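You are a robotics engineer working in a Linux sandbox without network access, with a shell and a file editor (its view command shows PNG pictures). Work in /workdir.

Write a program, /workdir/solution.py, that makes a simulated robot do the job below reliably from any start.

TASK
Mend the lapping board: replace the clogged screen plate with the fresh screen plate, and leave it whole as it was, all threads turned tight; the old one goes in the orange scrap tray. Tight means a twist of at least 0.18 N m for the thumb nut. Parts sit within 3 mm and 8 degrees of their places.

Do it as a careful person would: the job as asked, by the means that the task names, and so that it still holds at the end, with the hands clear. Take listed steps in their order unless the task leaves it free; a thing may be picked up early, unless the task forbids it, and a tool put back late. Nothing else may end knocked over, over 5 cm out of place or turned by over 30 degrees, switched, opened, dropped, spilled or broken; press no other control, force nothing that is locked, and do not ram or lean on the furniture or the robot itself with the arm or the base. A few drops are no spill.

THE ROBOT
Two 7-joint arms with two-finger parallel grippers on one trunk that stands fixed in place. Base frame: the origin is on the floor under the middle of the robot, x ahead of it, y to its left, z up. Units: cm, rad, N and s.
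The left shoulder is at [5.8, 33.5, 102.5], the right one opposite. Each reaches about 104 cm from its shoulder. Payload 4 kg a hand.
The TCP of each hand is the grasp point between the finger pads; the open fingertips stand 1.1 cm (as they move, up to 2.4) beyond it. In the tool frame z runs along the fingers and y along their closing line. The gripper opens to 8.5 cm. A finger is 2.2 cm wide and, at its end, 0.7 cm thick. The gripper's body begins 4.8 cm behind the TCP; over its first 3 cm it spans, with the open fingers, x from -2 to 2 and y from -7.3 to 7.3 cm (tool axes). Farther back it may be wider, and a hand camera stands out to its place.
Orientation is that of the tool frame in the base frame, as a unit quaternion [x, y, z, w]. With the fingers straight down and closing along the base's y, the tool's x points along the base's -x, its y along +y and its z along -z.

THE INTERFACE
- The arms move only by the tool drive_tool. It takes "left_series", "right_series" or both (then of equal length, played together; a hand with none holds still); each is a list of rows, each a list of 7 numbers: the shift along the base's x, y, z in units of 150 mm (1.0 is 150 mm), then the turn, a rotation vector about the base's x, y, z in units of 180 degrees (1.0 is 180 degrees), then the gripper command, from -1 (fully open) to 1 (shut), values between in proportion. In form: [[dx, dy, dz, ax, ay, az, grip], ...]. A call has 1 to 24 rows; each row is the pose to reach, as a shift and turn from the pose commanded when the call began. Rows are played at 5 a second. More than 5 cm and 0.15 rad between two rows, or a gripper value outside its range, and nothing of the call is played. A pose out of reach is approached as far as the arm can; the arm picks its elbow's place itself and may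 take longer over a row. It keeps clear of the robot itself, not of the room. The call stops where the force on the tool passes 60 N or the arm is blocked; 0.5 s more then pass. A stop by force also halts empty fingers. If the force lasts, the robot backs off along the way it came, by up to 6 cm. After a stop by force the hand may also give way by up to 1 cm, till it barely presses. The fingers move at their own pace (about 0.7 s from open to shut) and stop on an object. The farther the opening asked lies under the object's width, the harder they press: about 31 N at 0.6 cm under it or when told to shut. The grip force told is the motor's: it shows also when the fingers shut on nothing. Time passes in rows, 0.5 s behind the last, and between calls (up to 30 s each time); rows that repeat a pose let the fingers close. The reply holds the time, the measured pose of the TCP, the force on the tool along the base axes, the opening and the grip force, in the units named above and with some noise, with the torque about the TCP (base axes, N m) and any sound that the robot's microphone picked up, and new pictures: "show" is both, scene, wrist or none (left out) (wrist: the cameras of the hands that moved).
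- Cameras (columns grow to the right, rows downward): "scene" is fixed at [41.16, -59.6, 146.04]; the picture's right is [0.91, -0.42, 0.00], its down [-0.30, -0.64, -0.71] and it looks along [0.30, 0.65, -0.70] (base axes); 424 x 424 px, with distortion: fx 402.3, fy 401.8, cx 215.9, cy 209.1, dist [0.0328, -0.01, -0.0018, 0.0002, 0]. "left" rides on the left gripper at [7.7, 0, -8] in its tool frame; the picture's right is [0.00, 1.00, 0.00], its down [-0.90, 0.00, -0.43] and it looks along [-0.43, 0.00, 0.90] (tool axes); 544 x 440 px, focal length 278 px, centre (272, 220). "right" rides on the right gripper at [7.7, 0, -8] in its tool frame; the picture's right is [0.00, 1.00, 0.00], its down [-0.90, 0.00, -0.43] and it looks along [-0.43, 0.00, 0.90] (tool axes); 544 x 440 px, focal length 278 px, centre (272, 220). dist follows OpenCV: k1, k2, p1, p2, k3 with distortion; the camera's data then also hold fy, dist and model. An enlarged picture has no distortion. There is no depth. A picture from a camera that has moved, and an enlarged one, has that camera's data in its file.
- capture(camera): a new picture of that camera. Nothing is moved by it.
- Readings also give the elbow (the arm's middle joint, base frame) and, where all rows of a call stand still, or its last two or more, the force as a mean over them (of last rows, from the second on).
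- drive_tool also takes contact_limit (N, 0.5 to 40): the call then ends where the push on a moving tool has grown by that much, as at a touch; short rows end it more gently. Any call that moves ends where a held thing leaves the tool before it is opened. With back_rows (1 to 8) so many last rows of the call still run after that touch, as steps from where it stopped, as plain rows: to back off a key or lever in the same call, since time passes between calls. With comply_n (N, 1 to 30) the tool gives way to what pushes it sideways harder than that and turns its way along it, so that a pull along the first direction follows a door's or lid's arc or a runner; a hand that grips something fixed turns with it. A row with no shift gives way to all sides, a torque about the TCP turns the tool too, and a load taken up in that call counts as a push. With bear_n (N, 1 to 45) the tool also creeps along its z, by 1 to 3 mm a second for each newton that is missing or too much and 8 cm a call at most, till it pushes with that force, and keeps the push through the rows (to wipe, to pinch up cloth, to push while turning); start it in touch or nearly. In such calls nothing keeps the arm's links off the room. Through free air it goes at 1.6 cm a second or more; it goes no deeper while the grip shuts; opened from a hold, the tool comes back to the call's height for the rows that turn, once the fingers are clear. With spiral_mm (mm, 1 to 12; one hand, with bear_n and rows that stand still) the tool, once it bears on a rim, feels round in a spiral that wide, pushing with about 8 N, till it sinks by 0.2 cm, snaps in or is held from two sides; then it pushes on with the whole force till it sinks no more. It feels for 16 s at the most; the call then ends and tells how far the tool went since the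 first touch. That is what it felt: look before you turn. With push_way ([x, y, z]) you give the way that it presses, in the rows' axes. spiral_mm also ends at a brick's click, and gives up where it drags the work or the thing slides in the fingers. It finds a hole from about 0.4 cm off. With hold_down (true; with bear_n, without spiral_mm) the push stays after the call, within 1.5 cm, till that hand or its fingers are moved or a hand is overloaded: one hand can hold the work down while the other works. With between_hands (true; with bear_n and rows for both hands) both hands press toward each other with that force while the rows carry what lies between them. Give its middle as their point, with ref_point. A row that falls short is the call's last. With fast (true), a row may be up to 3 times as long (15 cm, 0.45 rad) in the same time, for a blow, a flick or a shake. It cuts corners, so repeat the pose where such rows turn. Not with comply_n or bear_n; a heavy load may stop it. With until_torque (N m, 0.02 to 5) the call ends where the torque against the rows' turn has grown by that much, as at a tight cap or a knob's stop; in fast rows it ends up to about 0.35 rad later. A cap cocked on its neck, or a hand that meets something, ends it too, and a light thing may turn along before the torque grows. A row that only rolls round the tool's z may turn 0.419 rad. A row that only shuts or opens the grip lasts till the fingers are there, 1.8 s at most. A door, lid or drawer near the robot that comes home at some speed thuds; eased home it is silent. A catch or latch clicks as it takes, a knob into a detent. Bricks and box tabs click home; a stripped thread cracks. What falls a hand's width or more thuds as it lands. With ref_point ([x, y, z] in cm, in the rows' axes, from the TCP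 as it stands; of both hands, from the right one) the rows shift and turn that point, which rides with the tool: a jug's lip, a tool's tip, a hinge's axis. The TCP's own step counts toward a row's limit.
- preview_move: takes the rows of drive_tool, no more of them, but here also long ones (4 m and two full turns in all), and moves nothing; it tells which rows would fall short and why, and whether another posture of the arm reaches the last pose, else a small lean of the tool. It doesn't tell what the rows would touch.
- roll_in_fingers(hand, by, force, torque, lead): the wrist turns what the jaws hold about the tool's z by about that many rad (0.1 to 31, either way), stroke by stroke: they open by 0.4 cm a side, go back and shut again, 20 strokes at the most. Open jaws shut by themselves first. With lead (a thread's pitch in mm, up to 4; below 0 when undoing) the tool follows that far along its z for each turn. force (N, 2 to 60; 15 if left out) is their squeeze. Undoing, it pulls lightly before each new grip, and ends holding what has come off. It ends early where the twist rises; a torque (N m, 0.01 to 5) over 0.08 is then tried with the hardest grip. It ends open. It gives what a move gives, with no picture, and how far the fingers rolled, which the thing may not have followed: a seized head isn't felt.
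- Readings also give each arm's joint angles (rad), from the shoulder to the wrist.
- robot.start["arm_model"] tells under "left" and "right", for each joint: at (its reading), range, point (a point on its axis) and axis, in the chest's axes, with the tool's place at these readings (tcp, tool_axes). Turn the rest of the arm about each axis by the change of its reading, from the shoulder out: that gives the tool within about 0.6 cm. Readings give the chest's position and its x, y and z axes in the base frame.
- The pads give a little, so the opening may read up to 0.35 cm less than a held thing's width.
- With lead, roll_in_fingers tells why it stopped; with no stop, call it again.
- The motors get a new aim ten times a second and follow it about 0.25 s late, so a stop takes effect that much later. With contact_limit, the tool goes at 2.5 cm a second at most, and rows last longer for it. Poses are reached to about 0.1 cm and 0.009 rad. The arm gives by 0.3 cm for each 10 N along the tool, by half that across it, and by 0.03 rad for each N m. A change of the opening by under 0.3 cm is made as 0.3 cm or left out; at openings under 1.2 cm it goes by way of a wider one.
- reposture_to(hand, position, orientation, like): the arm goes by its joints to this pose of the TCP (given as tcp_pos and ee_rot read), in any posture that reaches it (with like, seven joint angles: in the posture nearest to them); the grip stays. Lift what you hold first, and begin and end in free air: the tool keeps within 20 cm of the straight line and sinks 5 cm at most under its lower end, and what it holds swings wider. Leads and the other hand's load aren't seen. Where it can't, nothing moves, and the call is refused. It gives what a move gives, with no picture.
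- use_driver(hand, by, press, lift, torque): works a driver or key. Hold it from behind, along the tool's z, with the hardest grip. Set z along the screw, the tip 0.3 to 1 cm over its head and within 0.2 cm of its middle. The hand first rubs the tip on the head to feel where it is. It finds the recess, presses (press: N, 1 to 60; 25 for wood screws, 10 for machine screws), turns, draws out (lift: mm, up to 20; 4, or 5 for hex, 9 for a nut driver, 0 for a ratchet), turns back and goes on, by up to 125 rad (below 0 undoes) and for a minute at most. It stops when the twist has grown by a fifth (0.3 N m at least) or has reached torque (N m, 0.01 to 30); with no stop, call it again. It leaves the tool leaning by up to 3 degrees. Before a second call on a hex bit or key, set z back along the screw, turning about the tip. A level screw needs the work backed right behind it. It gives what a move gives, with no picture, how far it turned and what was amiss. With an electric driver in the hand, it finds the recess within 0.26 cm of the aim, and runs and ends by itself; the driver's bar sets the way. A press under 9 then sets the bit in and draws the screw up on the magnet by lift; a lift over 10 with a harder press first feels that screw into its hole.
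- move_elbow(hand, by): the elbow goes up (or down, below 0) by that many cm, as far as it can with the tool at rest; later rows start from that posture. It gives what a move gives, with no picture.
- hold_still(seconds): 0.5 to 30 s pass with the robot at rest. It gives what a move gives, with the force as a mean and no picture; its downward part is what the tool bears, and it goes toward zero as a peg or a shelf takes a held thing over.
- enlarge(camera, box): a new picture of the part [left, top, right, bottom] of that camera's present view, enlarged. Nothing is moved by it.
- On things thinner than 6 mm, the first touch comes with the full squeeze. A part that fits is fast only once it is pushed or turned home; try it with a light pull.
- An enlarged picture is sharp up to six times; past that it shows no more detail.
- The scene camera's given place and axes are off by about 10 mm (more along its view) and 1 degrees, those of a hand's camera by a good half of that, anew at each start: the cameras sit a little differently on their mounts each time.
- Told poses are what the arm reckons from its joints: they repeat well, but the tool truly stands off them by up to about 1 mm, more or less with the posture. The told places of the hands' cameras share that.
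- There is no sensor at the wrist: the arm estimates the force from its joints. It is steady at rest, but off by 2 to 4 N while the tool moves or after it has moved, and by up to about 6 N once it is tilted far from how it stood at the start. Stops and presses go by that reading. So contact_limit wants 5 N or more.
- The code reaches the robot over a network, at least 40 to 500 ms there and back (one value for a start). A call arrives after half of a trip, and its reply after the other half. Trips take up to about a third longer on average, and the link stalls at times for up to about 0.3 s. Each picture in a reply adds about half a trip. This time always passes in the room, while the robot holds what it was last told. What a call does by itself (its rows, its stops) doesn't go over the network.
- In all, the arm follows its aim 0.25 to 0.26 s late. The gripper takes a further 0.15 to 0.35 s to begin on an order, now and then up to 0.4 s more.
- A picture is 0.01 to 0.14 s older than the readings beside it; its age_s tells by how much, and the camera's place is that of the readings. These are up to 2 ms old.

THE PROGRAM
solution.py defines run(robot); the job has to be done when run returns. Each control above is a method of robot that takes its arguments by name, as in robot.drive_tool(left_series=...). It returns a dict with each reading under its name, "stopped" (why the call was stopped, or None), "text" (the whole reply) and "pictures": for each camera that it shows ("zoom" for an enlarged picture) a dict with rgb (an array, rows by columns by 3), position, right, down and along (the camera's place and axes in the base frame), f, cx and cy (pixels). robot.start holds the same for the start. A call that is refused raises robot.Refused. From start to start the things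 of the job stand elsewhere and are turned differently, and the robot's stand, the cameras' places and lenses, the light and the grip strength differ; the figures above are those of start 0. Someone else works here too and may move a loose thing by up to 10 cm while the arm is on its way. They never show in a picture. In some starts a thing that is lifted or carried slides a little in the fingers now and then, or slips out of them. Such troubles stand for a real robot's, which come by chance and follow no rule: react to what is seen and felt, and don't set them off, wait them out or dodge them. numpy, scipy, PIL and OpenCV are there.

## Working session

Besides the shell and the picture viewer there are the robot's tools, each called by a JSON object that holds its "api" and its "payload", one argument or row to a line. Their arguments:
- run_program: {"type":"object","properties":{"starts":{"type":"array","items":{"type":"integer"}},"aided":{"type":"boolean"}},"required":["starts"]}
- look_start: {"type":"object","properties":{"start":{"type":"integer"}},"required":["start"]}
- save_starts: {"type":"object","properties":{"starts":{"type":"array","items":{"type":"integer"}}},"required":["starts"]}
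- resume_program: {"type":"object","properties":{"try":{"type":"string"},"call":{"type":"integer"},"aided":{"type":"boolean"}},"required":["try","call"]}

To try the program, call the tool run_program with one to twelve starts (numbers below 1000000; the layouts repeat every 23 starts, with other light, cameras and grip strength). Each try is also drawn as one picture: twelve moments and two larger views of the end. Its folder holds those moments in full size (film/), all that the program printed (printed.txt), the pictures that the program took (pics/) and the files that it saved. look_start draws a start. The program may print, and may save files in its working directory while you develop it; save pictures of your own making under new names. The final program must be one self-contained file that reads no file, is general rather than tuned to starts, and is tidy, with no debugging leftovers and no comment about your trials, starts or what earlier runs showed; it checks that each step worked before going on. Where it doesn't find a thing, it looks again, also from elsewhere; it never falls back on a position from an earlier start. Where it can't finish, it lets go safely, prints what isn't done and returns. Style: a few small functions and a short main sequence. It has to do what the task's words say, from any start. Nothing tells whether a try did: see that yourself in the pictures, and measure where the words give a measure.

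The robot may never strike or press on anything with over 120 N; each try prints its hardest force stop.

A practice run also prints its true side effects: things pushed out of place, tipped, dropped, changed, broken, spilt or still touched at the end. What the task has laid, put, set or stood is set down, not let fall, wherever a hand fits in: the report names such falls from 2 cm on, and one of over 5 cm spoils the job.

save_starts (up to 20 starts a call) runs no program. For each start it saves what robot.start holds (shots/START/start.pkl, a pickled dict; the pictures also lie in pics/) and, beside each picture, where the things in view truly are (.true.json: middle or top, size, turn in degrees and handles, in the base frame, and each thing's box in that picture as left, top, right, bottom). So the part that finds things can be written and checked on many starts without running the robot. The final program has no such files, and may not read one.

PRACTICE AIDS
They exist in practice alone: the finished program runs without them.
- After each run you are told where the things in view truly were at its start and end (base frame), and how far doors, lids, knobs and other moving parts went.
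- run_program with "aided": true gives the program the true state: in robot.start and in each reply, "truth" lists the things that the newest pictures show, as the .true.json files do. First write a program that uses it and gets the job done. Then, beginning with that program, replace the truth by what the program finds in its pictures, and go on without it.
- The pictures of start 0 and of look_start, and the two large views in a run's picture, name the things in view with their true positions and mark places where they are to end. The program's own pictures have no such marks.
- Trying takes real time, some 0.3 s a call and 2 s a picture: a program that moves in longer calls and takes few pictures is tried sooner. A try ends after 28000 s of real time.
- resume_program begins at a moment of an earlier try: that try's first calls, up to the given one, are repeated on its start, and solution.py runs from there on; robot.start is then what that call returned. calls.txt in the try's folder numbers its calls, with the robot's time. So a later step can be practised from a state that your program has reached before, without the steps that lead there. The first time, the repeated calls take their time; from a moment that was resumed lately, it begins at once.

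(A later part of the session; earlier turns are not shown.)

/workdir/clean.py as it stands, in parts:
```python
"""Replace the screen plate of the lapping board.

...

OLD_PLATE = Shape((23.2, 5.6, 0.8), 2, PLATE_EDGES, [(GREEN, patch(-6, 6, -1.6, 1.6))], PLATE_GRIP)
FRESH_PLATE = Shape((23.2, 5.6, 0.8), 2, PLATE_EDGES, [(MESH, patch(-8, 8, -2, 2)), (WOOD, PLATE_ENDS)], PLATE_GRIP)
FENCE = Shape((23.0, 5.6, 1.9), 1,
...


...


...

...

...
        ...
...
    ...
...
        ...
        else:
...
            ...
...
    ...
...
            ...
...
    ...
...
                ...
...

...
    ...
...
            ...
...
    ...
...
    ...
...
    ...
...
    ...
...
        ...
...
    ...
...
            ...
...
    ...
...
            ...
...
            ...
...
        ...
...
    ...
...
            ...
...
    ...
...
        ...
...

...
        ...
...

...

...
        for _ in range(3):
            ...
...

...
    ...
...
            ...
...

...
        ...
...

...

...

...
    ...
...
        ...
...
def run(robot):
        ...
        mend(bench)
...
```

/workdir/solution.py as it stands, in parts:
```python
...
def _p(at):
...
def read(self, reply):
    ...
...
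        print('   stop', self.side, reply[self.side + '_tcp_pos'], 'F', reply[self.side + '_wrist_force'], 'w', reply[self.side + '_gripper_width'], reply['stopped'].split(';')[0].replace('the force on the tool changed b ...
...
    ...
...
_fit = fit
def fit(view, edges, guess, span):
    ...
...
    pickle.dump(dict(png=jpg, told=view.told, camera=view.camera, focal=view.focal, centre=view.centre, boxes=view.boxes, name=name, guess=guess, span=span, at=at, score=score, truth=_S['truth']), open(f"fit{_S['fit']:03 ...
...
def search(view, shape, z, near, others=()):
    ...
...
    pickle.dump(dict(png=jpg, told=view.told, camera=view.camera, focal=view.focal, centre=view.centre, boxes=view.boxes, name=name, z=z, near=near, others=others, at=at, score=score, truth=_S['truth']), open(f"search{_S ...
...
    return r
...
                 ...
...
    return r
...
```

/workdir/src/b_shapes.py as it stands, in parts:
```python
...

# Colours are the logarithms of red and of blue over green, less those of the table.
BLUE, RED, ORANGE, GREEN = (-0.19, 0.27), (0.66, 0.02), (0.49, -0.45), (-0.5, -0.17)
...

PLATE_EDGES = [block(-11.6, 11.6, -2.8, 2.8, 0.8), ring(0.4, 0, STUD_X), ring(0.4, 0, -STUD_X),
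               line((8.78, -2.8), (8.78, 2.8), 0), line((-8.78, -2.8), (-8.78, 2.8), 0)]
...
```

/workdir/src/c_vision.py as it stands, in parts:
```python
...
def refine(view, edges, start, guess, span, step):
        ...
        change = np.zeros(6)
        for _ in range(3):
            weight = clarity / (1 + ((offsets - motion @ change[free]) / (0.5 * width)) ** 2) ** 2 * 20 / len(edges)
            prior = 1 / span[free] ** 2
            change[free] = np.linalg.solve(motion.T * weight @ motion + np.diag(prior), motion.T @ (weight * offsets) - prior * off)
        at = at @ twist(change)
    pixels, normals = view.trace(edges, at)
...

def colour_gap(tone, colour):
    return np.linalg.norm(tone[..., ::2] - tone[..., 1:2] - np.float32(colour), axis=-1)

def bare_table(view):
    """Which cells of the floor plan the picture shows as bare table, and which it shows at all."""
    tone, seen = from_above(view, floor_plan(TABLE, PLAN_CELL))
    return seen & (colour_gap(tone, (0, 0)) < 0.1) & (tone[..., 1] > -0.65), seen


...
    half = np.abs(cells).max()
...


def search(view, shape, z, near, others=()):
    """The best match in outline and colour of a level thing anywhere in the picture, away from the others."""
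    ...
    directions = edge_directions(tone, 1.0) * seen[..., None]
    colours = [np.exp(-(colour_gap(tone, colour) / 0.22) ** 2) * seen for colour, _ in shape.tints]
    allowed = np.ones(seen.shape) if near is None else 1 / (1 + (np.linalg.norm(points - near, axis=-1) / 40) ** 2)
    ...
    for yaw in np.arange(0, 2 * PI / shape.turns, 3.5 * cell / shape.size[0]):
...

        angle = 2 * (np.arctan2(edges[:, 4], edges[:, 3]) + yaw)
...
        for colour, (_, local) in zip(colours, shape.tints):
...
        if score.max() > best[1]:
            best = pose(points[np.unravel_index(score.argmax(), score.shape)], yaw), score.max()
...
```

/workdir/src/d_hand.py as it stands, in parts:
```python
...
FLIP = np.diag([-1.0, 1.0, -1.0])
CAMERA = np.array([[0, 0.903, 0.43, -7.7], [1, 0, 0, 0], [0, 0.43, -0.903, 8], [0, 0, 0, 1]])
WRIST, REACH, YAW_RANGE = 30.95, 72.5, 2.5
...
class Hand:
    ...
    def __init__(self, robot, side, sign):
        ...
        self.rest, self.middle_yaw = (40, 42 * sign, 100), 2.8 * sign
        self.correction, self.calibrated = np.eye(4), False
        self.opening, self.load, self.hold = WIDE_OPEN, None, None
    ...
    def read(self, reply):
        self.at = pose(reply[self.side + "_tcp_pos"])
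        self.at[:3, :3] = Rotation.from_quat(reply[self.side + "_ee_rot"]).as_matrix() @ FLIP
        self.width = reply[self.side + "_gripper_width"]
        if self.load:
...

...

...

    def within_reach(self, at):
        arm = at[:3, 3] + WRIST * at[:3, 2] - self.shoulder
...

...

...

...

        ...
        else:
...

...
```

View /workdir/m1.png

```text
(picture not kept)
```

```bash
cd /workdir && cat > src/e_job.py <<'EOF'


# ---------------------------------------------------------------- the workplace

LEANS = (0, 0.2, 0.35, 0.5, 0.6, -0.2, -0.35)
STROKE, TIGHT = 5.4, 0.3
ATTEMPTS = 7


def seat(z, x=0.0, yaw=0.0):
    return pose((x, 0, z - BASE_TOP), yaw)


def upright(thing):
    """The thing's pose as it will be once level fingers have shut on it."""
    y = thing.shape.grip.y
    return pose(apply(thing.at, (0, y, 0)), yaw_of(thing.at)) @ pose((0, -y, 0))


def settled(thing):
    """The pose that the thing takes when it is left to itself: off its studs, the fence tips onto its pads."""
    if thing.shape is not FENCE or thing.seated:
        return thing.at
    return thing.at @ pose((0, 1.6, -1.9), roll=FENCE_TIPS_BY) @ pose((0, -1.6, 1.9))


def grasp_on(thing, yaw, lean):
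    """The pose of the hand in the frame of the thing."""
    grip, corner = thing.shape.grip, 1.1 * abs(np.sin(lean))
    depth = min(grip.depth, min(grip.deepest, upright(thing)[2, 3] - TABLE - 0.12) - corner)
    return pose((0, grip.y, 0), yaw) @ pose((-grip.shift, 0, -depth), pitch=lean) @ pose(finger_length(grip.width) * UP)


def finger_points(grip):
    """Points on the outside of the opened fingers and their knuckles, in the hand's frame."""
    inner, tip = (grip.width + FINGER_ROOM) / 2, -finger_length(grip.width)
    spots = [(inner, tip), (inner + 0.8, tip), (inner + 1.4, tip + 1.5), (inner + 2.2, 2), (7.3, 4.6)]
    return np.array([(x, side * y, z) for x in (-1.1, 0, 1.1) for side in (-1, 1) for y, z in spots])


class Bench:
    """Where the things are, and the ways to find and to move them."""

    def __init__(self, robot):
        self.hands = [Hand(robot, "left", 1), Hand(robot, "right", -1)]
        self.hand = self.hands[0]
        self.board, self.tray = Thing("lapping board", BOARD), Thing("scrap tray", TRAY)
        self.fresh = Thing("fresh screen plate", FRESH_PLATE, seat(77.0))
        self.old = Thing("clogged screen plate", OLD_PLATE, seat(77.0), True)
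        self.fence = Thing("guide fence", FENCE, seat(79.0), True)
        self.studs, self.clamps, self.collars, self.nuts = (
            [Thing(name, shape, seat(z, x, PI / 2), True) for x in (-STUD_X, STUD_X)]
            for name, shape, z in (("stud", STUD, STUD_TIP), ("screen clamp", CLAMP, 78.2),
                                   ("nylon collar", COLLAR, 79.8), ("thumb nut", NUT, 81.3)))
        self.things = [self.board, self.tray, self.fresh, self.old, self.fence,
                       *self.studs, *self.clamps, *self.collars, *self.nuts]
        self.table, self.kept_free = None, []

    def use(self, hand):
        for other in self.hands:
            if other is not hand:
                other.retire()
        self.hand = hand
        return hand

    def follow_board(self):
        for thing in self.things:
            if thing.seated:
                thing.at = self.board.at @ thing.seat

    # ------------------------------------------------------------ finding

    def pick_out(self, thing, views, heights, near=None):
        twins = [other.at for other in self.things if other is not thing and other.shape is thing.shape]
        at, score = max((search(view, thing.shape, z, near, twins) for view in views for z in heights), key=lambda s: s[1])
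        if score > 0.12:
            thing.at = at
        return score > 0.12

    def survey(self):
        """Find board, tray and fresh plate, set the hand cameras right on a nut and map the bare table."""
        left, right = self.hands
        wanted, shots = [(self.board, BASE_TOP), (self.tray, TRAY_RIM), (self.fresh, REST_TOP + 0.8)], []
        for places in ([(right, 63, -22), (left, 63, 34), (right, 55, -14), (left, 55, 16)],
                       [(left, 68, 20), (right, 68, -30), (left, 60, 50), (right, 66, -6)]):
            for hand, x, y in places:
                hand.travel(hand.within_reach(pose((x, y, 106), PI, 0.2)))
                shots.append((hand, hand.view()))
            wanted = [(thing, z) for thing, z in wanted if not self.pick_out(thing, [view for _, view in shots], [z])]
            if not wanted:
                break
        else:
            raise Trouble(f"the {wanted[0][0].name} was not found")
        self.follow_board()
        for hand in (right, left):
            nut = min(self.nuts, key=lambda nut: hand.stretch(nut.at))
            if hand.stretch(nut.at) < REACH + 7:
                self.persist(f"the {hand.side} camera could not be set right", self.calibrate, self.use(hand), nut)
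        for hand, view in shots:
            view.camera = view.told @ hand.correction
        self.table = np.any([bare_table(view)[0] for _, view in shots], axis=0)

    def calibrate(self, hand, nut):
        """Look at the nut from several sides, and find the camera mount that makes all sights agree."""
        def misfit(x):
            gaps = [apply(inv(told @ twist(x[:6])), (*x[6:], height)) for told, _ in sights]
            gaps = [np.r_[(p[:2] - q[:2] * p[2] / q[2]) / 0.02, (p[2] - q[2]) / 0.2] for p, (_, q) in zip(gaps, sights)]
            return np.r_[np.ravel(gaps), x[:3] / 0.6, x[3:6] / 0.012]

        self.follow_board()
        sights, height, expected = [], nut.at[2, 3], nut.at
        for turn, offset in ((0, (7.7, 0, 9)), (0, (8, 3, 13)), (-1.4, (2, 0, 5)), (0, (2, 0, 4.5)), (1.4, (2, 0, 4.5))):
            hand.travel(hand.within_reach(pose(nut.at[:3, 3], hand.outward(nut.at) + turn) @ pose(offset)))
            view = hand.view(nut, 2.4)
            at, score = fit(view, NUT.edges, nut.at, (2.2, 2.2, 1.2, 0, 0, 0))
            if score > 0.4:
                sights.append((view.told, apply(inv(view.camera), at[:3, 3])))
                solved = least_squares(misfit, np.r_[np.zeros(6), at[:2, 3]])
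                hand.correction, nut.at = twist(solved.x[:6]), pose((*solved.x[6:], height))
        hand.calibrated = len(sights) == 5 and np.std(solved.fun[:-6]) < 1.5
        if not hand.calibrated:
            hand.correction = np.eye(4)
            self.look_for(hand, self.board)
            raise Mishap("the sights of the nut do not agree")
        self.board.at = shifted(self.board.at, nut.at[:3, 3] - expected[:3, 3])
        self.follow_board()

    def look_for(self, hand, thing):
        """Search from above, first where the thing was and then farther and farther around."""
        last, thing.seated = thing.at[:3, 3].copy(), False
        heights = {BOARD: [BASE_TOP], TRAY: [TRAY_RIM], FENCE: [TABLE + 1.6]}.get(thing.shape)
        heights = heights or [TABLE + thing.shape.size[2], REST_TOP + thing.shape.size[2]]
        for x, y in ((0, 0), (-12, 0), (10, 0), (0, -20), (0, 20), (-12, -20), (-12, 20)):
            place = last[0] + x - 3, last[1] + y, 104 if thing.shape.long else 95
            hand.travel(hand.within_reach(pose(place, PI, 0.2)))
            if self.pick_out(thing, [hand.view()], heights, last):
                if thing.shape is FENCE:
                    thing.at = settled(Thing("", FENCE, at=pose((*thing.at[:2, 3], TABLE + 1.9), yaw_of(thing.at))))
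                return self.follow_board()
        raise Trouble(f"the {thing.name} is nowhere to be seen")

    def find(self, hand, thing, like):
        """Measure the thing from close by, with the hand turned like the given pose; search if it is not there."""
        across = thing.shape.grip is None and thing.shape.long
        offset = (5, 0, 15) if across else (1, 0, 13) if thing.shape.long else (7, 0, 6.5)
        hand.travel(hand.within_reach(pose(thing.at[:3, 3]) @ pose(-like[:3, 3]) @ like @ pose(offset)))
        if thing.seated:
            self.see(hand, self.board)
        self.see(hand, thing)

    def see(self, hand, thing):
        shape = thing.shape
        span = (0.6 if thing.seated else 1.2,) * 2 + (0.7 * (shape is NUT and thing.seated), 0, 0)
        span += (0 if shape.turns == ROUND else 0.08 if shape.long else 0.25,)
        if not hand.measure(thing, span):
            self.look_for(hand, self.board if shape is STUD else thing)
            raise Mishap(f"the {thing.name} was not where it was expected")
        if thing is self.board:
            self.follow_board()

    def find_across(self, hand, thing):
        """Measure the board or the tray past a long load, which is held crosswise over its middle."""
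        lean = hand.coordinates(hand.at)[4]
        likes = [pose(thing.at[:3, 3], yaw_of(thing.at) + turn, lean) for turn in (-PI / 2, PI / 2)]
        self.find(hand, thing, min(likes, key=lambda like: hand.effort(like @ pose((5, 0, 15)))))

    # ------------------------------------------------------------ planning

    def crowding(self, thing, at):
        """How many points of a hand at this pose would lie in other things."""
        points, count = apply(at, finger_points(thing.shape.grip)), 0
        for other in self.things:
            if other is not thing:
                local = apply(inv(other.at), points)
                count += np.sum(np.all(np.abs(local[:, :2]) < other.shape.high[:2] + 0.2, axis=1) & (local[:, 2] < 0))
        return count

    def plan(self, thing, goal=None):
        """The hand and the grasp that suit both the thing as it lies and its goal."""
        def hover(at):
            return shifted(at, max(CLEAR + 2.7 - at[2, 3], 0) * UP)

        options, ends = [], max(thing.shape.turns, 2)
        for hand, k, lean in product([hand for hand in self.hands if hand.calibrated], range(ends), LEANS):
            grasp = grasp_on(thing, 2 * PI * k / ends, lean)
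            at = upright(thing) @ grasp
            cost = hand.strain(hover(at)) + 3 * abs(lean) + (lean < 0) + 0.5 * (hand is not self.hand)
            if cost < 100 and goal is not None:
                cost += min(hand.strain(hover(alike @ grasp)) for alike in thing.shape.alike(goal))
            if cost < 100:
                options.append((cost + 2 * self.crowding(thing, at), hand, grasp))
        return min(options, key=lambda option: option[0])[1:] if options else None

    def free_spot(self, hand, thing, hold):
        """A pose on the bare table, near the thing and with room for the fingers."""
        points = floor_plan(TABLE + thing.shape.size[2], PLAN_CELL)
        free = self.table.astype(np.uint8)
        taken = [(other.at, other.shape) for other in self.things if other is not thing] + self.kept_free
        for at, shape in taken:
            corners = (apply(at, shape.corners)[:, :2] - points[0, 0, :2]) / PLAN_CELL
            cv2.fillConvexPoly(free, cv2.convexHull(np.round(corners).astype(np.int32)), 0)
        room = cv2.distanceTransform(free, cv2.DIST_L2, 5) * PLAN_CELL
        fingers = apply(inv(hold), finger_points(thing.shape.grip))
        low, high = thing.shape.low, thing.shape.high
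        needed = np.vstack([patch(low[0], high[0], low[1], high[1]), fingers[fingers[:, 2] < 1.5]])
        best = None, np.inf
        for turn in (pose(yaw=yaw) for yaw in np.arange(0, 2 * PI, PI / 24)):
            at = turn @ inv(hold)
            twisted = abs(wrap(yaw_of(at) - hand.middle_yaw))
            stretch = np.linalg.norm(points + apply(at, WRIST * UP) + (CLEAR - TABLE) * UP - hand.shoulder, axis=-1)
            spare = cv2.erode(room, stamp(apply(turn, needed), PLAN_CELL).astype(bool).astype(np.uint8))
            cost = (np.linalg.norm(points - thing.at[:3, 3], axis=-1) + 8 * (3 - spare).clip(0) + 3 * twisted
                    + 2 * (stretch - REACH + 6).clip(0))
            cost[(spare < 0.9) | (stretch > REACH - 0.7) | (twisted > YAW_RANGE - 0.2)] = np.inf
            if cost.min() < best[1]:
                best = shifted(turn, points[np.unravel_index(cost.argmin(), cost.shape)]), cost.min()
        if best[0] is None:
            raise Trouble(f"there is no room on the table for the {thing.name}")
        return best[0]

    # ------------------------------------------------------------ carrying

    def persist(self, failure, step, *arguments):
        for _ in range(ATTEMPTS):
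            try:
                return step(*arguments)
            except Mishap as mishap:
                print(f"Trying again: {mishap}.")
                if self.hand.load is None and self.hand.opening == 0:
                    self.hand.let_go()
        raise Trouble(failure)

    def fetch(self, thing, goal=None):
        """Have the thing in a hand, lifted clear."""
        if self.hand.load is not thing:
            plan = self.plan(thing, goal)
            if plan is None:
                raise Trouble(f"the {thing.name} is out of reach")
            hand, grasp = self.use(plan[0]), plan[1]
            hand.opening = thing.shape.grip.width + FINGER_ROOM
            self.find(hand, thing, upright(thing) @ grasp)
            hand.straddle(upright(thing) @ grasp, thing)
            hand.set_fingers(0)
            hand.take(thing, inv(grasp))
        if self.hand.feel_to(self.hand.raised(self.hand.at)[2, 3], 10) > 0.3:
            self.hand.feel_to(self.hand.at[2, 3] - 5, 5)
            self.hand.let_go()
            raise Mishap(f"the {thing.name} would not come up")
        return self.hand

    def set_down(self, hand, goal, slack):
        """Lower the load to its goal and let go once it is there."""
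        thing = hand.load
        hand.travel(hand.pose_for(goal))
        hand.study_load()
        target = hand.pose_for(goal)
        hand.align(hand.raised(target))
        hand.feel_to(target[2, 3] - 0.1, 5)
        if hand.at[2, 3] - target[2, 3] > slack:
            raise Mishap(f"the {thing.name} stopped short of its place")
        hand.let_go()
        thing.at = pose((*thing.at[:2, 3], goal[2, 3]), yaw_of(thing.at))

    def park(self, thing):
        hand = self.fetch(thing)
        spot = self.free_spot(hand, thing, hand.hold)
        hand.travel(hand.pose_for(spot))
        bare, seen = bare_table(hand.view())
        local = apply(inv(spot), floor_plan(TABLE, PLAN_CELL).reshape(-1, 3)).reshape(bare.shape + (3,))
        in_the_way = seen & ~bare & np.all(np.abs(local[..., :2]) < thing.shape.high[:2] + 0.5, axis=-1)
        if in_the_way.sum() > 5:
            self.table &= ~in_the_way
            raise Mishap("something lies on the chosen spot")
        self.set_down(hand, spot, 0.5)
        thing.at = settled(thing)
        self.find(hand, thing, hand.at)

    def scrap(self, plate):
        def floor():
            return self.tray.at @ pose((TRAY_FLOOR + plate.shape.size[2] - TRAY_RIM) * UP)

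        hand = self.fetch(plate, floor())
        self.find_across(hand, self.tray)
        self.set_down(hand, floor(), 0.9)
        self.find(hand, plate, hand.at)
        if np.any(np.abs(apply(inv(self.tray.at) @ plate.at, plate.shape.corners)[:, :2]) > TRAY.high[:2]):
            raise Mishap(f"the {plate.name} is not in the tray")

    def mount(self, part, above=0.0):
        """Put the part over its stud or studs, that much above its seat."""
        hand = self.fetch(part, self.board.at @ part.seat)
        if part.shape.long:
            self.find_across(hand, self.board)
        else:
            stud = self.studs[int(part.seat[0, 3] > 0)]
            self.find(hand, stud, hand.pose_for(self.board.at @ part.seat))
            self.board.at = shifted(self.board.at, (stud.at - self.board.at @ stud.seat)[:3, 3])
        self.set_down(hand, shifted(self.board.at @ part.seat, above * UP), 0.25)
        part.seated = True
        self.find(hand, part, hand.at)
        goal = self.board.at @ part.seat
        turned = part.shape.turns != ROUND and abs(wrap(yaw_of(part.at) - yaw_of(goal), PI)) > 0.04
        if apart(part.at, goal) > 0.25 or turned:
            raise Mishap(f"the {part.name} does not sit true")

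    # ------------------------------------------------------------ the nuts

    def hand_for(self, nut):
        return min((hand for hand in self.hands if hand.calibrated), key=lambda hand: hand.stretch(nut.at))

    def draw_near(self, nut):
        """Draw this end of the board a little toward the robot if an upright hand can't work there."""
        for _ in range(3):
            hand = self.hand_for(nut)
            excess = hand.stretch(shifted(self.board.at @ nut.seat, 4 * UP)) - REACH + 0.4
            if excess < 0:
                return
            toward = -self.board.at[:3, 1] * np.sign(self.board.at[0, 1])
            like = pose(yaw=np.arctan2(toward[1], toward[0]), pitch=0.2)
            self.use(hand).opening = NUT.grip.width + FINGER_ROOM
            self.find(hand, nut, like)
            hand.straddle(pose(nut.at[:3, 3]) @ like @ pose((finger_length(NUT.grip.width) - 1.1) * UP), nut)
            hand.set_fingers(0)
            before = hand.at
            hand.push(toward * min(1.2 * excess + 0.8, 4.5), 35)
            hand.let_go()
            self.board.at = shifted(self.board.at, 0.5 * (hand.at - before)[:3, 3])
            self.look_for(hand, self.board)
            self.find_across(hand, self.board)
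        raise Trouble("the board can't be brought within reach")

    def wind_up(self, nut, sense):
        """Set the open fingers around the nut, with the wrist wound back for a stroke in that sense."""
        hand = self.use(self.hand_for(nut))
        hand.opening = NUT.grip.width + FINGER_ROOM
        self.find(hand, nut, pose(yaw=hand.outward(nut.at)))
        hand.straddle(pose(nut.at[:3, 3], hand.middle_yaw - sense * STROKE / 2) @ grasp_on(nut, 0, 0), nut)
        return hand, nut.at[2, 3] - (self.board.at @ nut.seat)[2, 3]

    def unscrew(self, nut):
        """Undo the nut stroke by stroke, till a light pull takes it off."""
        hand, undone = self.wind_up(nut, 1)
        seated_z, rise = hand.at[2, 3] - undone, THREAD_PITCH * STROKE / (2 * PI)
        for _ in range(12):
            hand.stroke(STROKE, rise, 0)
            hand.check_width(nut)
            undone = min(undone + rise, THREAD_LENGTH)
            if undone > THREAD_LENGTH - 0.02 and hand.push(UP, 6):
                return hand.take(nut, inv(grasp_on(nut, 0, 0)))
            hand.stroke(-STROKE, seated_z + undone - hand.at[2, 3], NUT.grip.width + FINGER_ROOM)
        raise Mishap("the thumb nut has not come off")

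    def tighten(self, nut):
        """Run the nut down in long strokes, then turn it on till the twist is reached."""
        hand, undone = self.wind_up(nut, -1)
        rise = THREAD_PITCH * STROKE / (2 * PI)
        for _ in range(int((undone - 0.08) / rise)):
            if hand.stroke(-STROKE, -rise, 0, until_torque=0.5):
                break
            hand.check_width(nut)
            hand.stroke(STROKE, 0, NUT.grip.width + FINGER_ROOM)
        for _ in range(3):
            reply = hand.read(hand.robot.roll_in_fingers(hand=hand.side, by=12.0, force=30, torque=TIGHT, lead=10 * THREAD_PITCH))
            if reply["stopped"]:
                break
        hand.opening = NUT.grip.width + FINGER_ROOM
        self.find(hand, nut, pose(yaw=hand.outward(nut.at)))
        if nut.at[2, 3] - (self.board.at @ nut.seat)[2, 3] > 0.15:
            raise Mishap("the thumb nut is not down on its collar")

    def finish(self):
        """Put down what is still held and take the hands away."""
        if self.hand.load:
            self.persist("", self.park, self.hand.load)
        if self.hand.opening == 0:
            self.hand.let_go()
        for hand in self.hands:
            hand.retire()


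# ---------------------------------------------------------------- the job

def take_off(bench, part):
    if part.shape is NUT:
        bench.persist("a thumb nut could not be undone", bench.unscrew, part)
    bench.persist(f"the {part.name} could not be taken off", bench.park, part)


def put_on(bench, part):
    above = THREAD_LENGTH * (part.shape is NUT)
    bench.persist(f"the {part.name} is not on the board", bench.mount, part, above)
    if part.shape is NUT:
        bench.persist("a thumb nut is not tight", bench.tighten, part)


def mend(bench):
    bench.survey()
    for nut in bench.nuts:
        bench.persist("the board is out of reach", bench.draw_near, nut)
    hand, grasp = bench.plan(bench.fence)
    bench.kept_free = [(bench.free_spot(hand, bench.fence, inv(grasp)), FENCE)]
    for part in (bench.nuts[0], bench.collars[0], bench.nuts[1], bench.collars[1]):
        take_off(bench, part)
    bench.kept_free = []
    for part in (bench.fence, *bench.clamps):
        take_off(bench, part)
    bench.persist("the clogged plate is not in the tray", bench.scrap, bench.old)
    for part in (bench.fresh, *bench.clamps, bench.fence, *bench.collars, *bench.nuts):
        put_on(bench, part)


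def run(robot):
    bench = Bench(robot)
    try:
        mend(bench)
        print("The board is mended.")
    except Trouble as trouble:
        print(f"Not finished: {trouble}.")
    bench.finish()
EOF
python3 - <<'EOF'
p='/workdir/src/d_hand.py'
s=open(p).read()
s=s.replace('''    def within_reach(self, at):''','''    def effort(self, at):
        return self.strain(at) + 0.2 * abs(self.coordinates(at)[3] - self.coordinates(self.at)[3])

    def pose_for(self, goal):
        """The easiest pose of the hand that brings its load to the goal."""
        options = [alike @ inv(self.hold) for alike in self.load.shape.alike(goal)]
        return min(options, key=lambda at: self.effort(self.raised(at)))

    def within_reach(self, at):''')
s=s.replace('''    def let_go(self):''','''    def straddle(self, target, thing):
        """Bring the open fingers down around the thing."""
        self.travel(target)
        self.align(self.raised(target))
        if self.feel_to(target[2, 3], 7) > 0.25:
            raise Mishap(f"the fingers met something above the {thing.name}")

    def check_width(self, thing):
        if abs(self.width - thing.shape.grip.width) > 0.4:
            raise Mishap(f"the fingers have not got the {thing.name}")

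    def take(self, thing, hold):
        self.check_width(thing)
        self.load, self.hold, thing.seated = thing, hold, False
        thing.at = self.at @ hold

    def let_go(self):''')
s=s.replace('''        if score >= least:
            thing.at = at
        return score >= least
''','''        if score >= least:
            thing.at = at
        return score >= least

    def study_load(self):
        """See how the load sits in the fingers, since it may have slid."""
        tipping = 0.15
        self.measure(self.load, (0.8, 0.1, 0.5, 0, tipping, 0.02 * (self.load.shape.turns != ROUND)), 0.3)
        self.hold = inv(self.at) @ self.load.at
''')
s=s.replace('''        for _ in range(3):
            self.go(target)
            if apart(self.at, target) < 0.035 and np.linalg.norm(rotvec(target @ inv(self.at))) < 0.005:
                return
''','''        for _ in range(3):
            if apart(self.at, target) > 0.035 or np.linalg.norm(rotvec(target @ inv(self.at))) > 0.005:
                self.go(target)
''')
s=s.replace("[[0, 0.902, 0.431, -7.7], [1, 0, 0, 0], [0, 0.431, -0.902, 8]","[[0, 0.903, 0.43, -7.7], [1, 0, 0, 0], [0, 0.43, -0.903, 8]")
open(p,'w').write(s)
p='/workdir/src/c_vision.py'
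s=open(p).read()
a=s.index('def stamp_scores'); b=s.index('def search')
s=s[:a]+'''def stamp(points, cell, weights=1.0):
    """A pattern of points as a small picture around their origin."""
    cells = np.round(points[:, :2] / cell).astype(int)
    half = np.abs(cells).max()
    picture = np.zeros((2 * half + 1, 2 * half + 1), np.float32)
    np.add.at(picture, (cells[:, 1] + half, cells[:, 0] + half), weights / len(cells))
    return picture


'''+s[b:]
a=s.index('        def cells(local)'); b=s.index('        if score.max() > best[1]')
s=s[:a]+'''        def mean_under(layer, local, weights=1.0):
            return cv2.filter2D(layer, -1, stamp(apply(pose(yaw=yaw), local), cell, weights), borderType=cv2.BORDER_CONSTANT)

        angle = 2 * (np.arctan2(edges[:, 4], edges[:, 3]) + yaw)
        score = -allowed * (mean_under(directions[..., 0], edges[:, :3], np.cos(angle))
                            + mean_under(directions[..., 1], edges[:, :3], np.sin(angle)))
        for colour, (_, local) in zip(colours, shape.tints):
            score *= np.sqrt(mean_under(colour, local).clip(0))
'''+s[b:]
open(p,'w').write(s)
EOF
cat > dev/wrap.py <<'EOF'


# ================= development wrapper =================
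import builtins, pickle, time, traceback, json
_log = open('log.txt', 'w')
_S = {'clock': 0, 'truth': None, 'n': 0, 'call': 0, 'fit': 0}
def print(*a): builtins.print(f"{_S['clock']:7.1f} c{_S['call']}", *a, file=_log, flush=True)
def _r(v, n=2): return np.round(np.asarray(v, float), n).tolist()
def _p(at):
    return f"{_r(at[:3,3])} {_r(np.degrees(Rotation.from_matrix(at[:3,:3]).as_euler('ZYX')),1)}"
_read = Hand.read
def read(self, reply):
    _S['clock'] = reply.get('clock', 0); _S['last'] = reply
    if reply.get('truth') and reply.get('pictures'): _S['truth'] = reply['truth']
    if reply.get('stopped'):
        print('   stop', self.side, reply[self.side + '_tcp_pos'], 'F', reply[self.side + '_wrist_force'], 'w', reply[self.side + '_gripper_width'], reply['stopped'].split(';')[0].replace('the force on the tool changed by as much as was asked', 'contact'))
    extra = [l for l in reply.get('text', '').split('\n') if l and not l.startswith(('clock', 'left_', 'right_', 'chest', 'stopped'))]
    if extra and not reply.get('pictures'): print('   TEXT', extra)
    return _read(self, reply)
Hand.read = read
def _truth(name, at):
    t = _S['truth'] or []
    t = t['things'] if isinstance(t, dict) else t
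    c = [x for x in t if x['name'] == name and 'centre' in x]
    if not c: return ''
    x = min(c, key=lambda x: np.linalg.norm(np.array(x['centre'][:2]) - at[:2, 3]))
    return f"| true {x['centre']} yaw {x['yaw']} tilt {x['tilt']}"
_fit = fit
def fit(view, edges, guess, span):
    t0 = time.process_time(); at, score = _fit(view, edges, guess, span); _S['fit'] += 1
    name = next((k for k, v in globals().items() if isinstance(v, Shape) and v.edges is edges), '?')
    tn = {'NUT': 'thumb nut', 'COLLAR': 'nylon collar', 'CLAMP': 'screen clamp', 'FENCE': 'guide fence', 'BOARD': 'lapping board', 'TRAY': 'scrap tray', 'OLD_PLATE': 'clogged screen plate', 'FRESH_PLATE': 'fresh screen plate'}.get(name)
    d = inv(guess) @ at
    print(f"  fit{_S['fit']} {name} {score:.2f} {_p(at)} d={_r(d[:3,3])} {_r(np.degrees(rotvec(d)),1)}", _truth(tn, at))
    ok, jpg = cv2.imencode('.png', view.rgb)
    pickle.dump(dict(png=jpg, told=view.told, camera=view.camera, focal=view.focal, centre=view.centre, boxes=view.boxes, name=name, guess=guess, span=span, at=at, score=score, truth=_S['truth']), open(f"fit{_S['fit']:03d}.pkl", 'wb'))
    return at, score
_search = search
def search(view, shape, z, near, others=()):
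    t0 = time.process_time(); at, score = _search(view, shape, z, near, others); _S['n'] += 1
    name = next(k for k, v in globals().items() if v is shape)
    print(f"  search{_S['n']} {name} {score:.2f}", _p(at) if at is not None else None, f"{time.process_time()-t0:.1f}s")
    ok, jpg = cv2.imencode('.png', view.rgb)
    pickle.dump(dict(png=jpg, told=view.told, camera=view.camera, focal=view.focal, centre=view.centre, boxes=view.boxes, name=name, z=z, near=near, others=others, at=at, score=score, truth=_S['truth']), open(f"search{_S['n']:03d}.pkl", 'wb'))
    return at, score
def _trace(cls, name, after=None):
    f = getattr(cls, name)
    def g(self, *a, **k):
        print(name.upper(), [x.name if isinstance(x, Thing) else x.side if isinstance(x, Hand) else _p(x) if isinstance(x, np.ndarray) and x.shape == (4, 4) else x for x in a])
        r = f(self, *a, **k)
        if after: print('  ->', after(self, r))
        return r
    setattr(cls, name, g)
for _n in ('park', 'scrap', 'mount', 'unscrew', 'tighten', 'look_for', 'draw_near'): _trace(Bench, _n)
_trace(Bench, 'calibrate', lambda s, r: f"{_r(s.hand.correction[:3,3])} {_r(np.degrees(rotvec(s.hand.correction)))}")
_trace(Hand, 'let_go', lambda s, r: _p(s.at))
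_trace(Hand, 'take', lambda s, r: f"{s.side} {_p(s.at)} w {s.width} gf {_S['last'][s.side+'_grip_force']} stretch {s.stretch(s.at):.1f}")
_stroke = Hand.stroke
def stroke(self, *a, **k):
    r = _stroke(self, *a, **k); L = _S['last']
    print('   stroke', _r(self.coordinates(self.at)), 'w', self.width, 'F', L[self.side + '_wrist_force'], 'T', L[self.side + '_wrist_torque'], 'j7', L[self.side + '_joint angles'][6])
    return r
Hand.stroke = stroke
_free_spot = Bench.free_spot
def free_spot(self, hand, thing, hold):
    r = _free_spot(self, hand, thing, hold); print('  spot', thing.name, _p(r)); return r
Bench.free_spot = free_spot
class _Robot:
    def __init__(self, robot): self._r = robot; self.start = robot.start; self.Refused = robot.Refused
    def __getattr__(self, name):
        def f(**k):
            _S['call'] += 1
            return getattr(self._r, name)(**k)
        return f
_persist = Bench.persist
def persist(self, failure, step, *a):
    r = _persist(self, failure, step, *a)
    state = dict(things=[(t.at, t.seated) for t in self.things], table=self.table, kept=[k[0] for k in self.kept_free], hand=self.hands.index(self.hand),
                 hands=[(h.correction, h.calibrated, h.opening, self.things.index(h.load) if h.load else None, h.hold) for h in self.hands])
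    pickle.dump(state, open(f"state{_S['call']:04d}.pkl", 'wb'))
    return r
Bench.persist = persist
def restore(bench, state):
    for t, (at, seated) in zip(bench.things, state['things']): t.at, t.seated = at, seated
    bench.table = state['table']; bench.kept_free = [(k, FENCE) for k in state['kept']]; bench.hand = bench.hands[state['hand']]
    for h, (c, ok, opening, load, hold) in zip(bench.hands, state['hands']):
        h.correction, h.calibrated, h.opening, h.load, h.hold = c, ok, opening, None if load is None else bench.things[load], hold
_run = run
def run(robot):
    try: _run(_Robot(robot))
    except Exception:
        print(traceback.format_exc()); raise
    print('END')
EOF
cat > dev/build.sh <<'EOF'
#!/bin/bash
# build.sh            -> clean solution;  build.sh dev [extra.py] -> with the logging wrapper
cd /workdir
cat src/[a-z]_*.py > clean.py
if [ "$1" = dev ]; then cat clean.py dev/wrap.py $2 > solution.py; else cp clean.py solution.py; fi
python3 -m py_compile solution.py && python3 -m pyflakes clean.py 2>/dev/null; wc -l clean.py
EOF
chmod +x dev/build.sh
cat > dev/x1.py <<'EOF'
def mend(bench):
    bench.survey()
    for nut in bench.nuts:
        bench.persist("the board is out of reach", bench.draw_near, nut)
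    hand, grasp = bench.plan(bench.fence)
    bench.kept_free = [(bench.free_spot(hand, bench.fence, inv(grasp)), FENCE)]
    for t in (bench.tray, bench.fresh, bench.board): print(t.name, _p(t.at))
EOF
dev/build.sh dev dev/x1.py
cat > dev/t6.py <<'EOF'
exec(open('/workdir/clean.py').read())
import pickle,time
for s in (0,8,19):
  for n in ('svL','svR'):
    p,r,t=pickle.load(open(f'/workdir/runs/011_start{s}/{n}.pkl','rb')); v=View(p,np.eye(4))
    for sh,z,nm in ((BOARD,75.2,'lapping board'),(TRAY,76.8,'scrap tray'),(FRESH_PLATE,76,'fresh screen plate')):
        t0=time.time(); at,sc=search(v,sh,z,None); print(s,n,nm,round(float(sc),2),np.round(at[:2,3],1),round(np.degrees(yaw_of(at))),[(x['centre'],x['yaw']) for x in t if x['name']==nm],round(time.time()-t0,1))
EOF
python3 dev/t6.py
```

```text
979 clean.py
0 svL lapping board 0.52 [66.5  7.5] -107 [([65.9, 7.5, 77.5], -106.0)] 1.5
0 svL scrap tray 0.03 [64.6  6.3] 65 [([72.6, -21.3, 75.4], 62.0)] 0.5
0 svL fresh screen plate 0.24 [72.2 25.5] 163 [([71.6, 25.5, 75.6], -18.0)] 1.0
0 svR lapping board 0.1 [65.2  6.6] -107 [([65.9, 7.5, 77.5], -106.0)] 1.5
0 svR scrap tray 0.26 [ 72.1 -21.8] 150 [([72.6, -21.3, 75.4], 62.0)] 0.5
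0 svR fresh screen plate 0.14 [52.5 -6.7] 90 [([71.6, 25.5, 75.6], -18.0)] 1.0
8 svL lapping board 0.39 [58.7  6.2] -94 [([58.8, 6.4, 77.5], -94.0)] 1.5
8 svL scrap tray 0.06 [60.   4.9] 88 [([69.5, -20.0, 75.4], -90.0)] 0.5
8 svL fresh screen plate 0.45 [64.4 25.5] 178 [([63.9, 25.4, 75.6], -3.0)] 1.0
8 svR lapping board 0.2 [58.3  4.6] -92 [([58.8, 6.4, 77.5], -94.0)] 1.5
8 svR scrap tray 0.31 [ 69.2 -20.7] 0 [([69.5, -20.0, 75.4], -90.0)] 0.5
8 svR fresh screen plate 0.17 [ 61.7 -11.9] 3 [([63.9, 25.4, 75.6], -3.0)] 1.0
19 svL lapping board 0.46 [62.9  4.9] -109 [([62.7, 5.6, 77.5], -109.0)] 1.5
19 svL scrap tray 0.04 [56.  -1.1] 88 [([69.5, -20.0, 75.4], -90.0)] 0.5
19 svL fresh screen plate 0.28 [69.6 31.6] 160 [([69.3, 31.9, 75.6], -19.0)] 1.0
19 svR lapping board 0.16 [62.6  4.9] -107 [([62.7, 5.6, 77.5], -109.0)] 1.6
19 svR scrap tray 0.32 [ 69.6 -20.4] 0 [([69.5, -20.0, 75.4], -90.0)] 0.5
19 svR fresh screen plate 0.16 [ 53.  -20.9] 90 [([69.3, 31.9, 75.6], -19.0)] 1.0
```

```bash
cd /workdir && python3 - <<'EOF'
p='/workdir/src/b_shapes.py'
s=open(p).read()
a=s.index('# Colours are'); b=s.index('PLATE_EDGES = ')
s=s[:a]+'''# A colour: the logarithms of red over green, blue over green and green, less those of the table; then a tolerance.
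BLUE, RED, ORANGE = (-0.19, 0.27, -0.7, 0.22), (0.66, 0.02, -0.9, 0.33), (0.49, -0.45, -0.45, 0.3)
GREEN, BRASS, GREY = (-0.5, -0.17, -0.3, 0.3), (0.15, -0.55, -0.1, 0.33), (-0.03, 0.08, 0.0, 0.22)
WOOD, MESH = (0.11, -0.19, -0.2, 0.15), (0.02, 0.0, -0.75, 0.14)

'''+s[b:]
open(p,'w').write(s)
p='/workdir/src/c_vision.py'
s=open(p).read()
a=s.index('def colour_gap'); b=s.index('def bare_table')
s=s[:a]+'''def likeness(tone, colour):
    red, green, blue = np.moveaxis(tone, -1, 0)
    gap = (red - green - colour[0]) ** 2 + (blue - green - colour[1]) ** 2 + (0.25 * (green - colour[2])) ** 2
    return np.exp(-gap / colour[3] ** 2)


'''+s[b:]
s=s.replace("(colour_gap(tone, (0, 0)) < 0.1) & (tone[..., 1] > -0.65)","(likeness(tone, (0, 0, -0.1, 0.13)) > 0.4)")
s=s.replace("np.exp(-(colour_gap(tone, colour) / 0.22) ** 2) * seen","likeness(tone, colour) * seen")
open(p,'w').write(s)
EOF
dev/build.sh dev dev/x1.py; python3 dev/t6.py | cut -c1-60
```

```text
982 clean.py
0 svL lapping board 0.54 [66.5  7.5] -107 [([65.9, 7.5, 77.5
0 svL scrap tray 0.05 [64.9  7.1] 65 [([72.6, -21.3, 75.4], 
0 svL fresh screen plate 0.22 [72.2 25.5] 163 [([71.6, 25.5,
0 svR lapping board 0.12 [65.2  7.2] -104 [([65.9, 7.5, 77.5
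0 svR scrap tray 0.32 [ 72.1 -21.8] 150 [([72.6, -21.3, 75.4
0 svR fresh screen plate 0.03 [ 52.5 -27.9] 90 [([71.6, 25.5
8 svL lapping board 0.45 [58.7  6.2] -94 [([58.8, 6.4, 77.5]
8 svL scrap tray 0.09 [55.7  3.5] 90 [([69.5, -20.0, 75.4], 
8 svL fresh screen plate 0.39 [64.1 25.5] 178 [([63.9, 25.4,
8 svR lapping board 0.24 [58.3  4.6] -92 [([58.8, 6.4, 77.5]
8 svR scrap tray 0.38 [ 69.2 -20.7] 0 [([69.5, -20.0, 75.4],
8 svR fresh screen plate 0.04 [ 61.5 -38. ] 175 [([63.9, 25.
19 svL lapping board 0.51 [62.9  4.9] -109 [([62.7, 5.6, 77.
19 svL scrap tray 0.06 [60.3  5.6] 70 [([69.5, -20.0, 75.4],
19 svL fresh screen plate 0.25 [69.6 31.6] 160 [([69.3, 31.9
19 svR lapping board 0.19 [62.6  4.9] -107 [([62.7, 5.6, 77.
19 svR scrap tray 0.38 [ 69.9 -20.7] 0 [([69.5, -20.0, 75.4]
19 svR fresh screen plate 0.04 [ 61.7 -39.2] 0 [([69.3, 31.9
```

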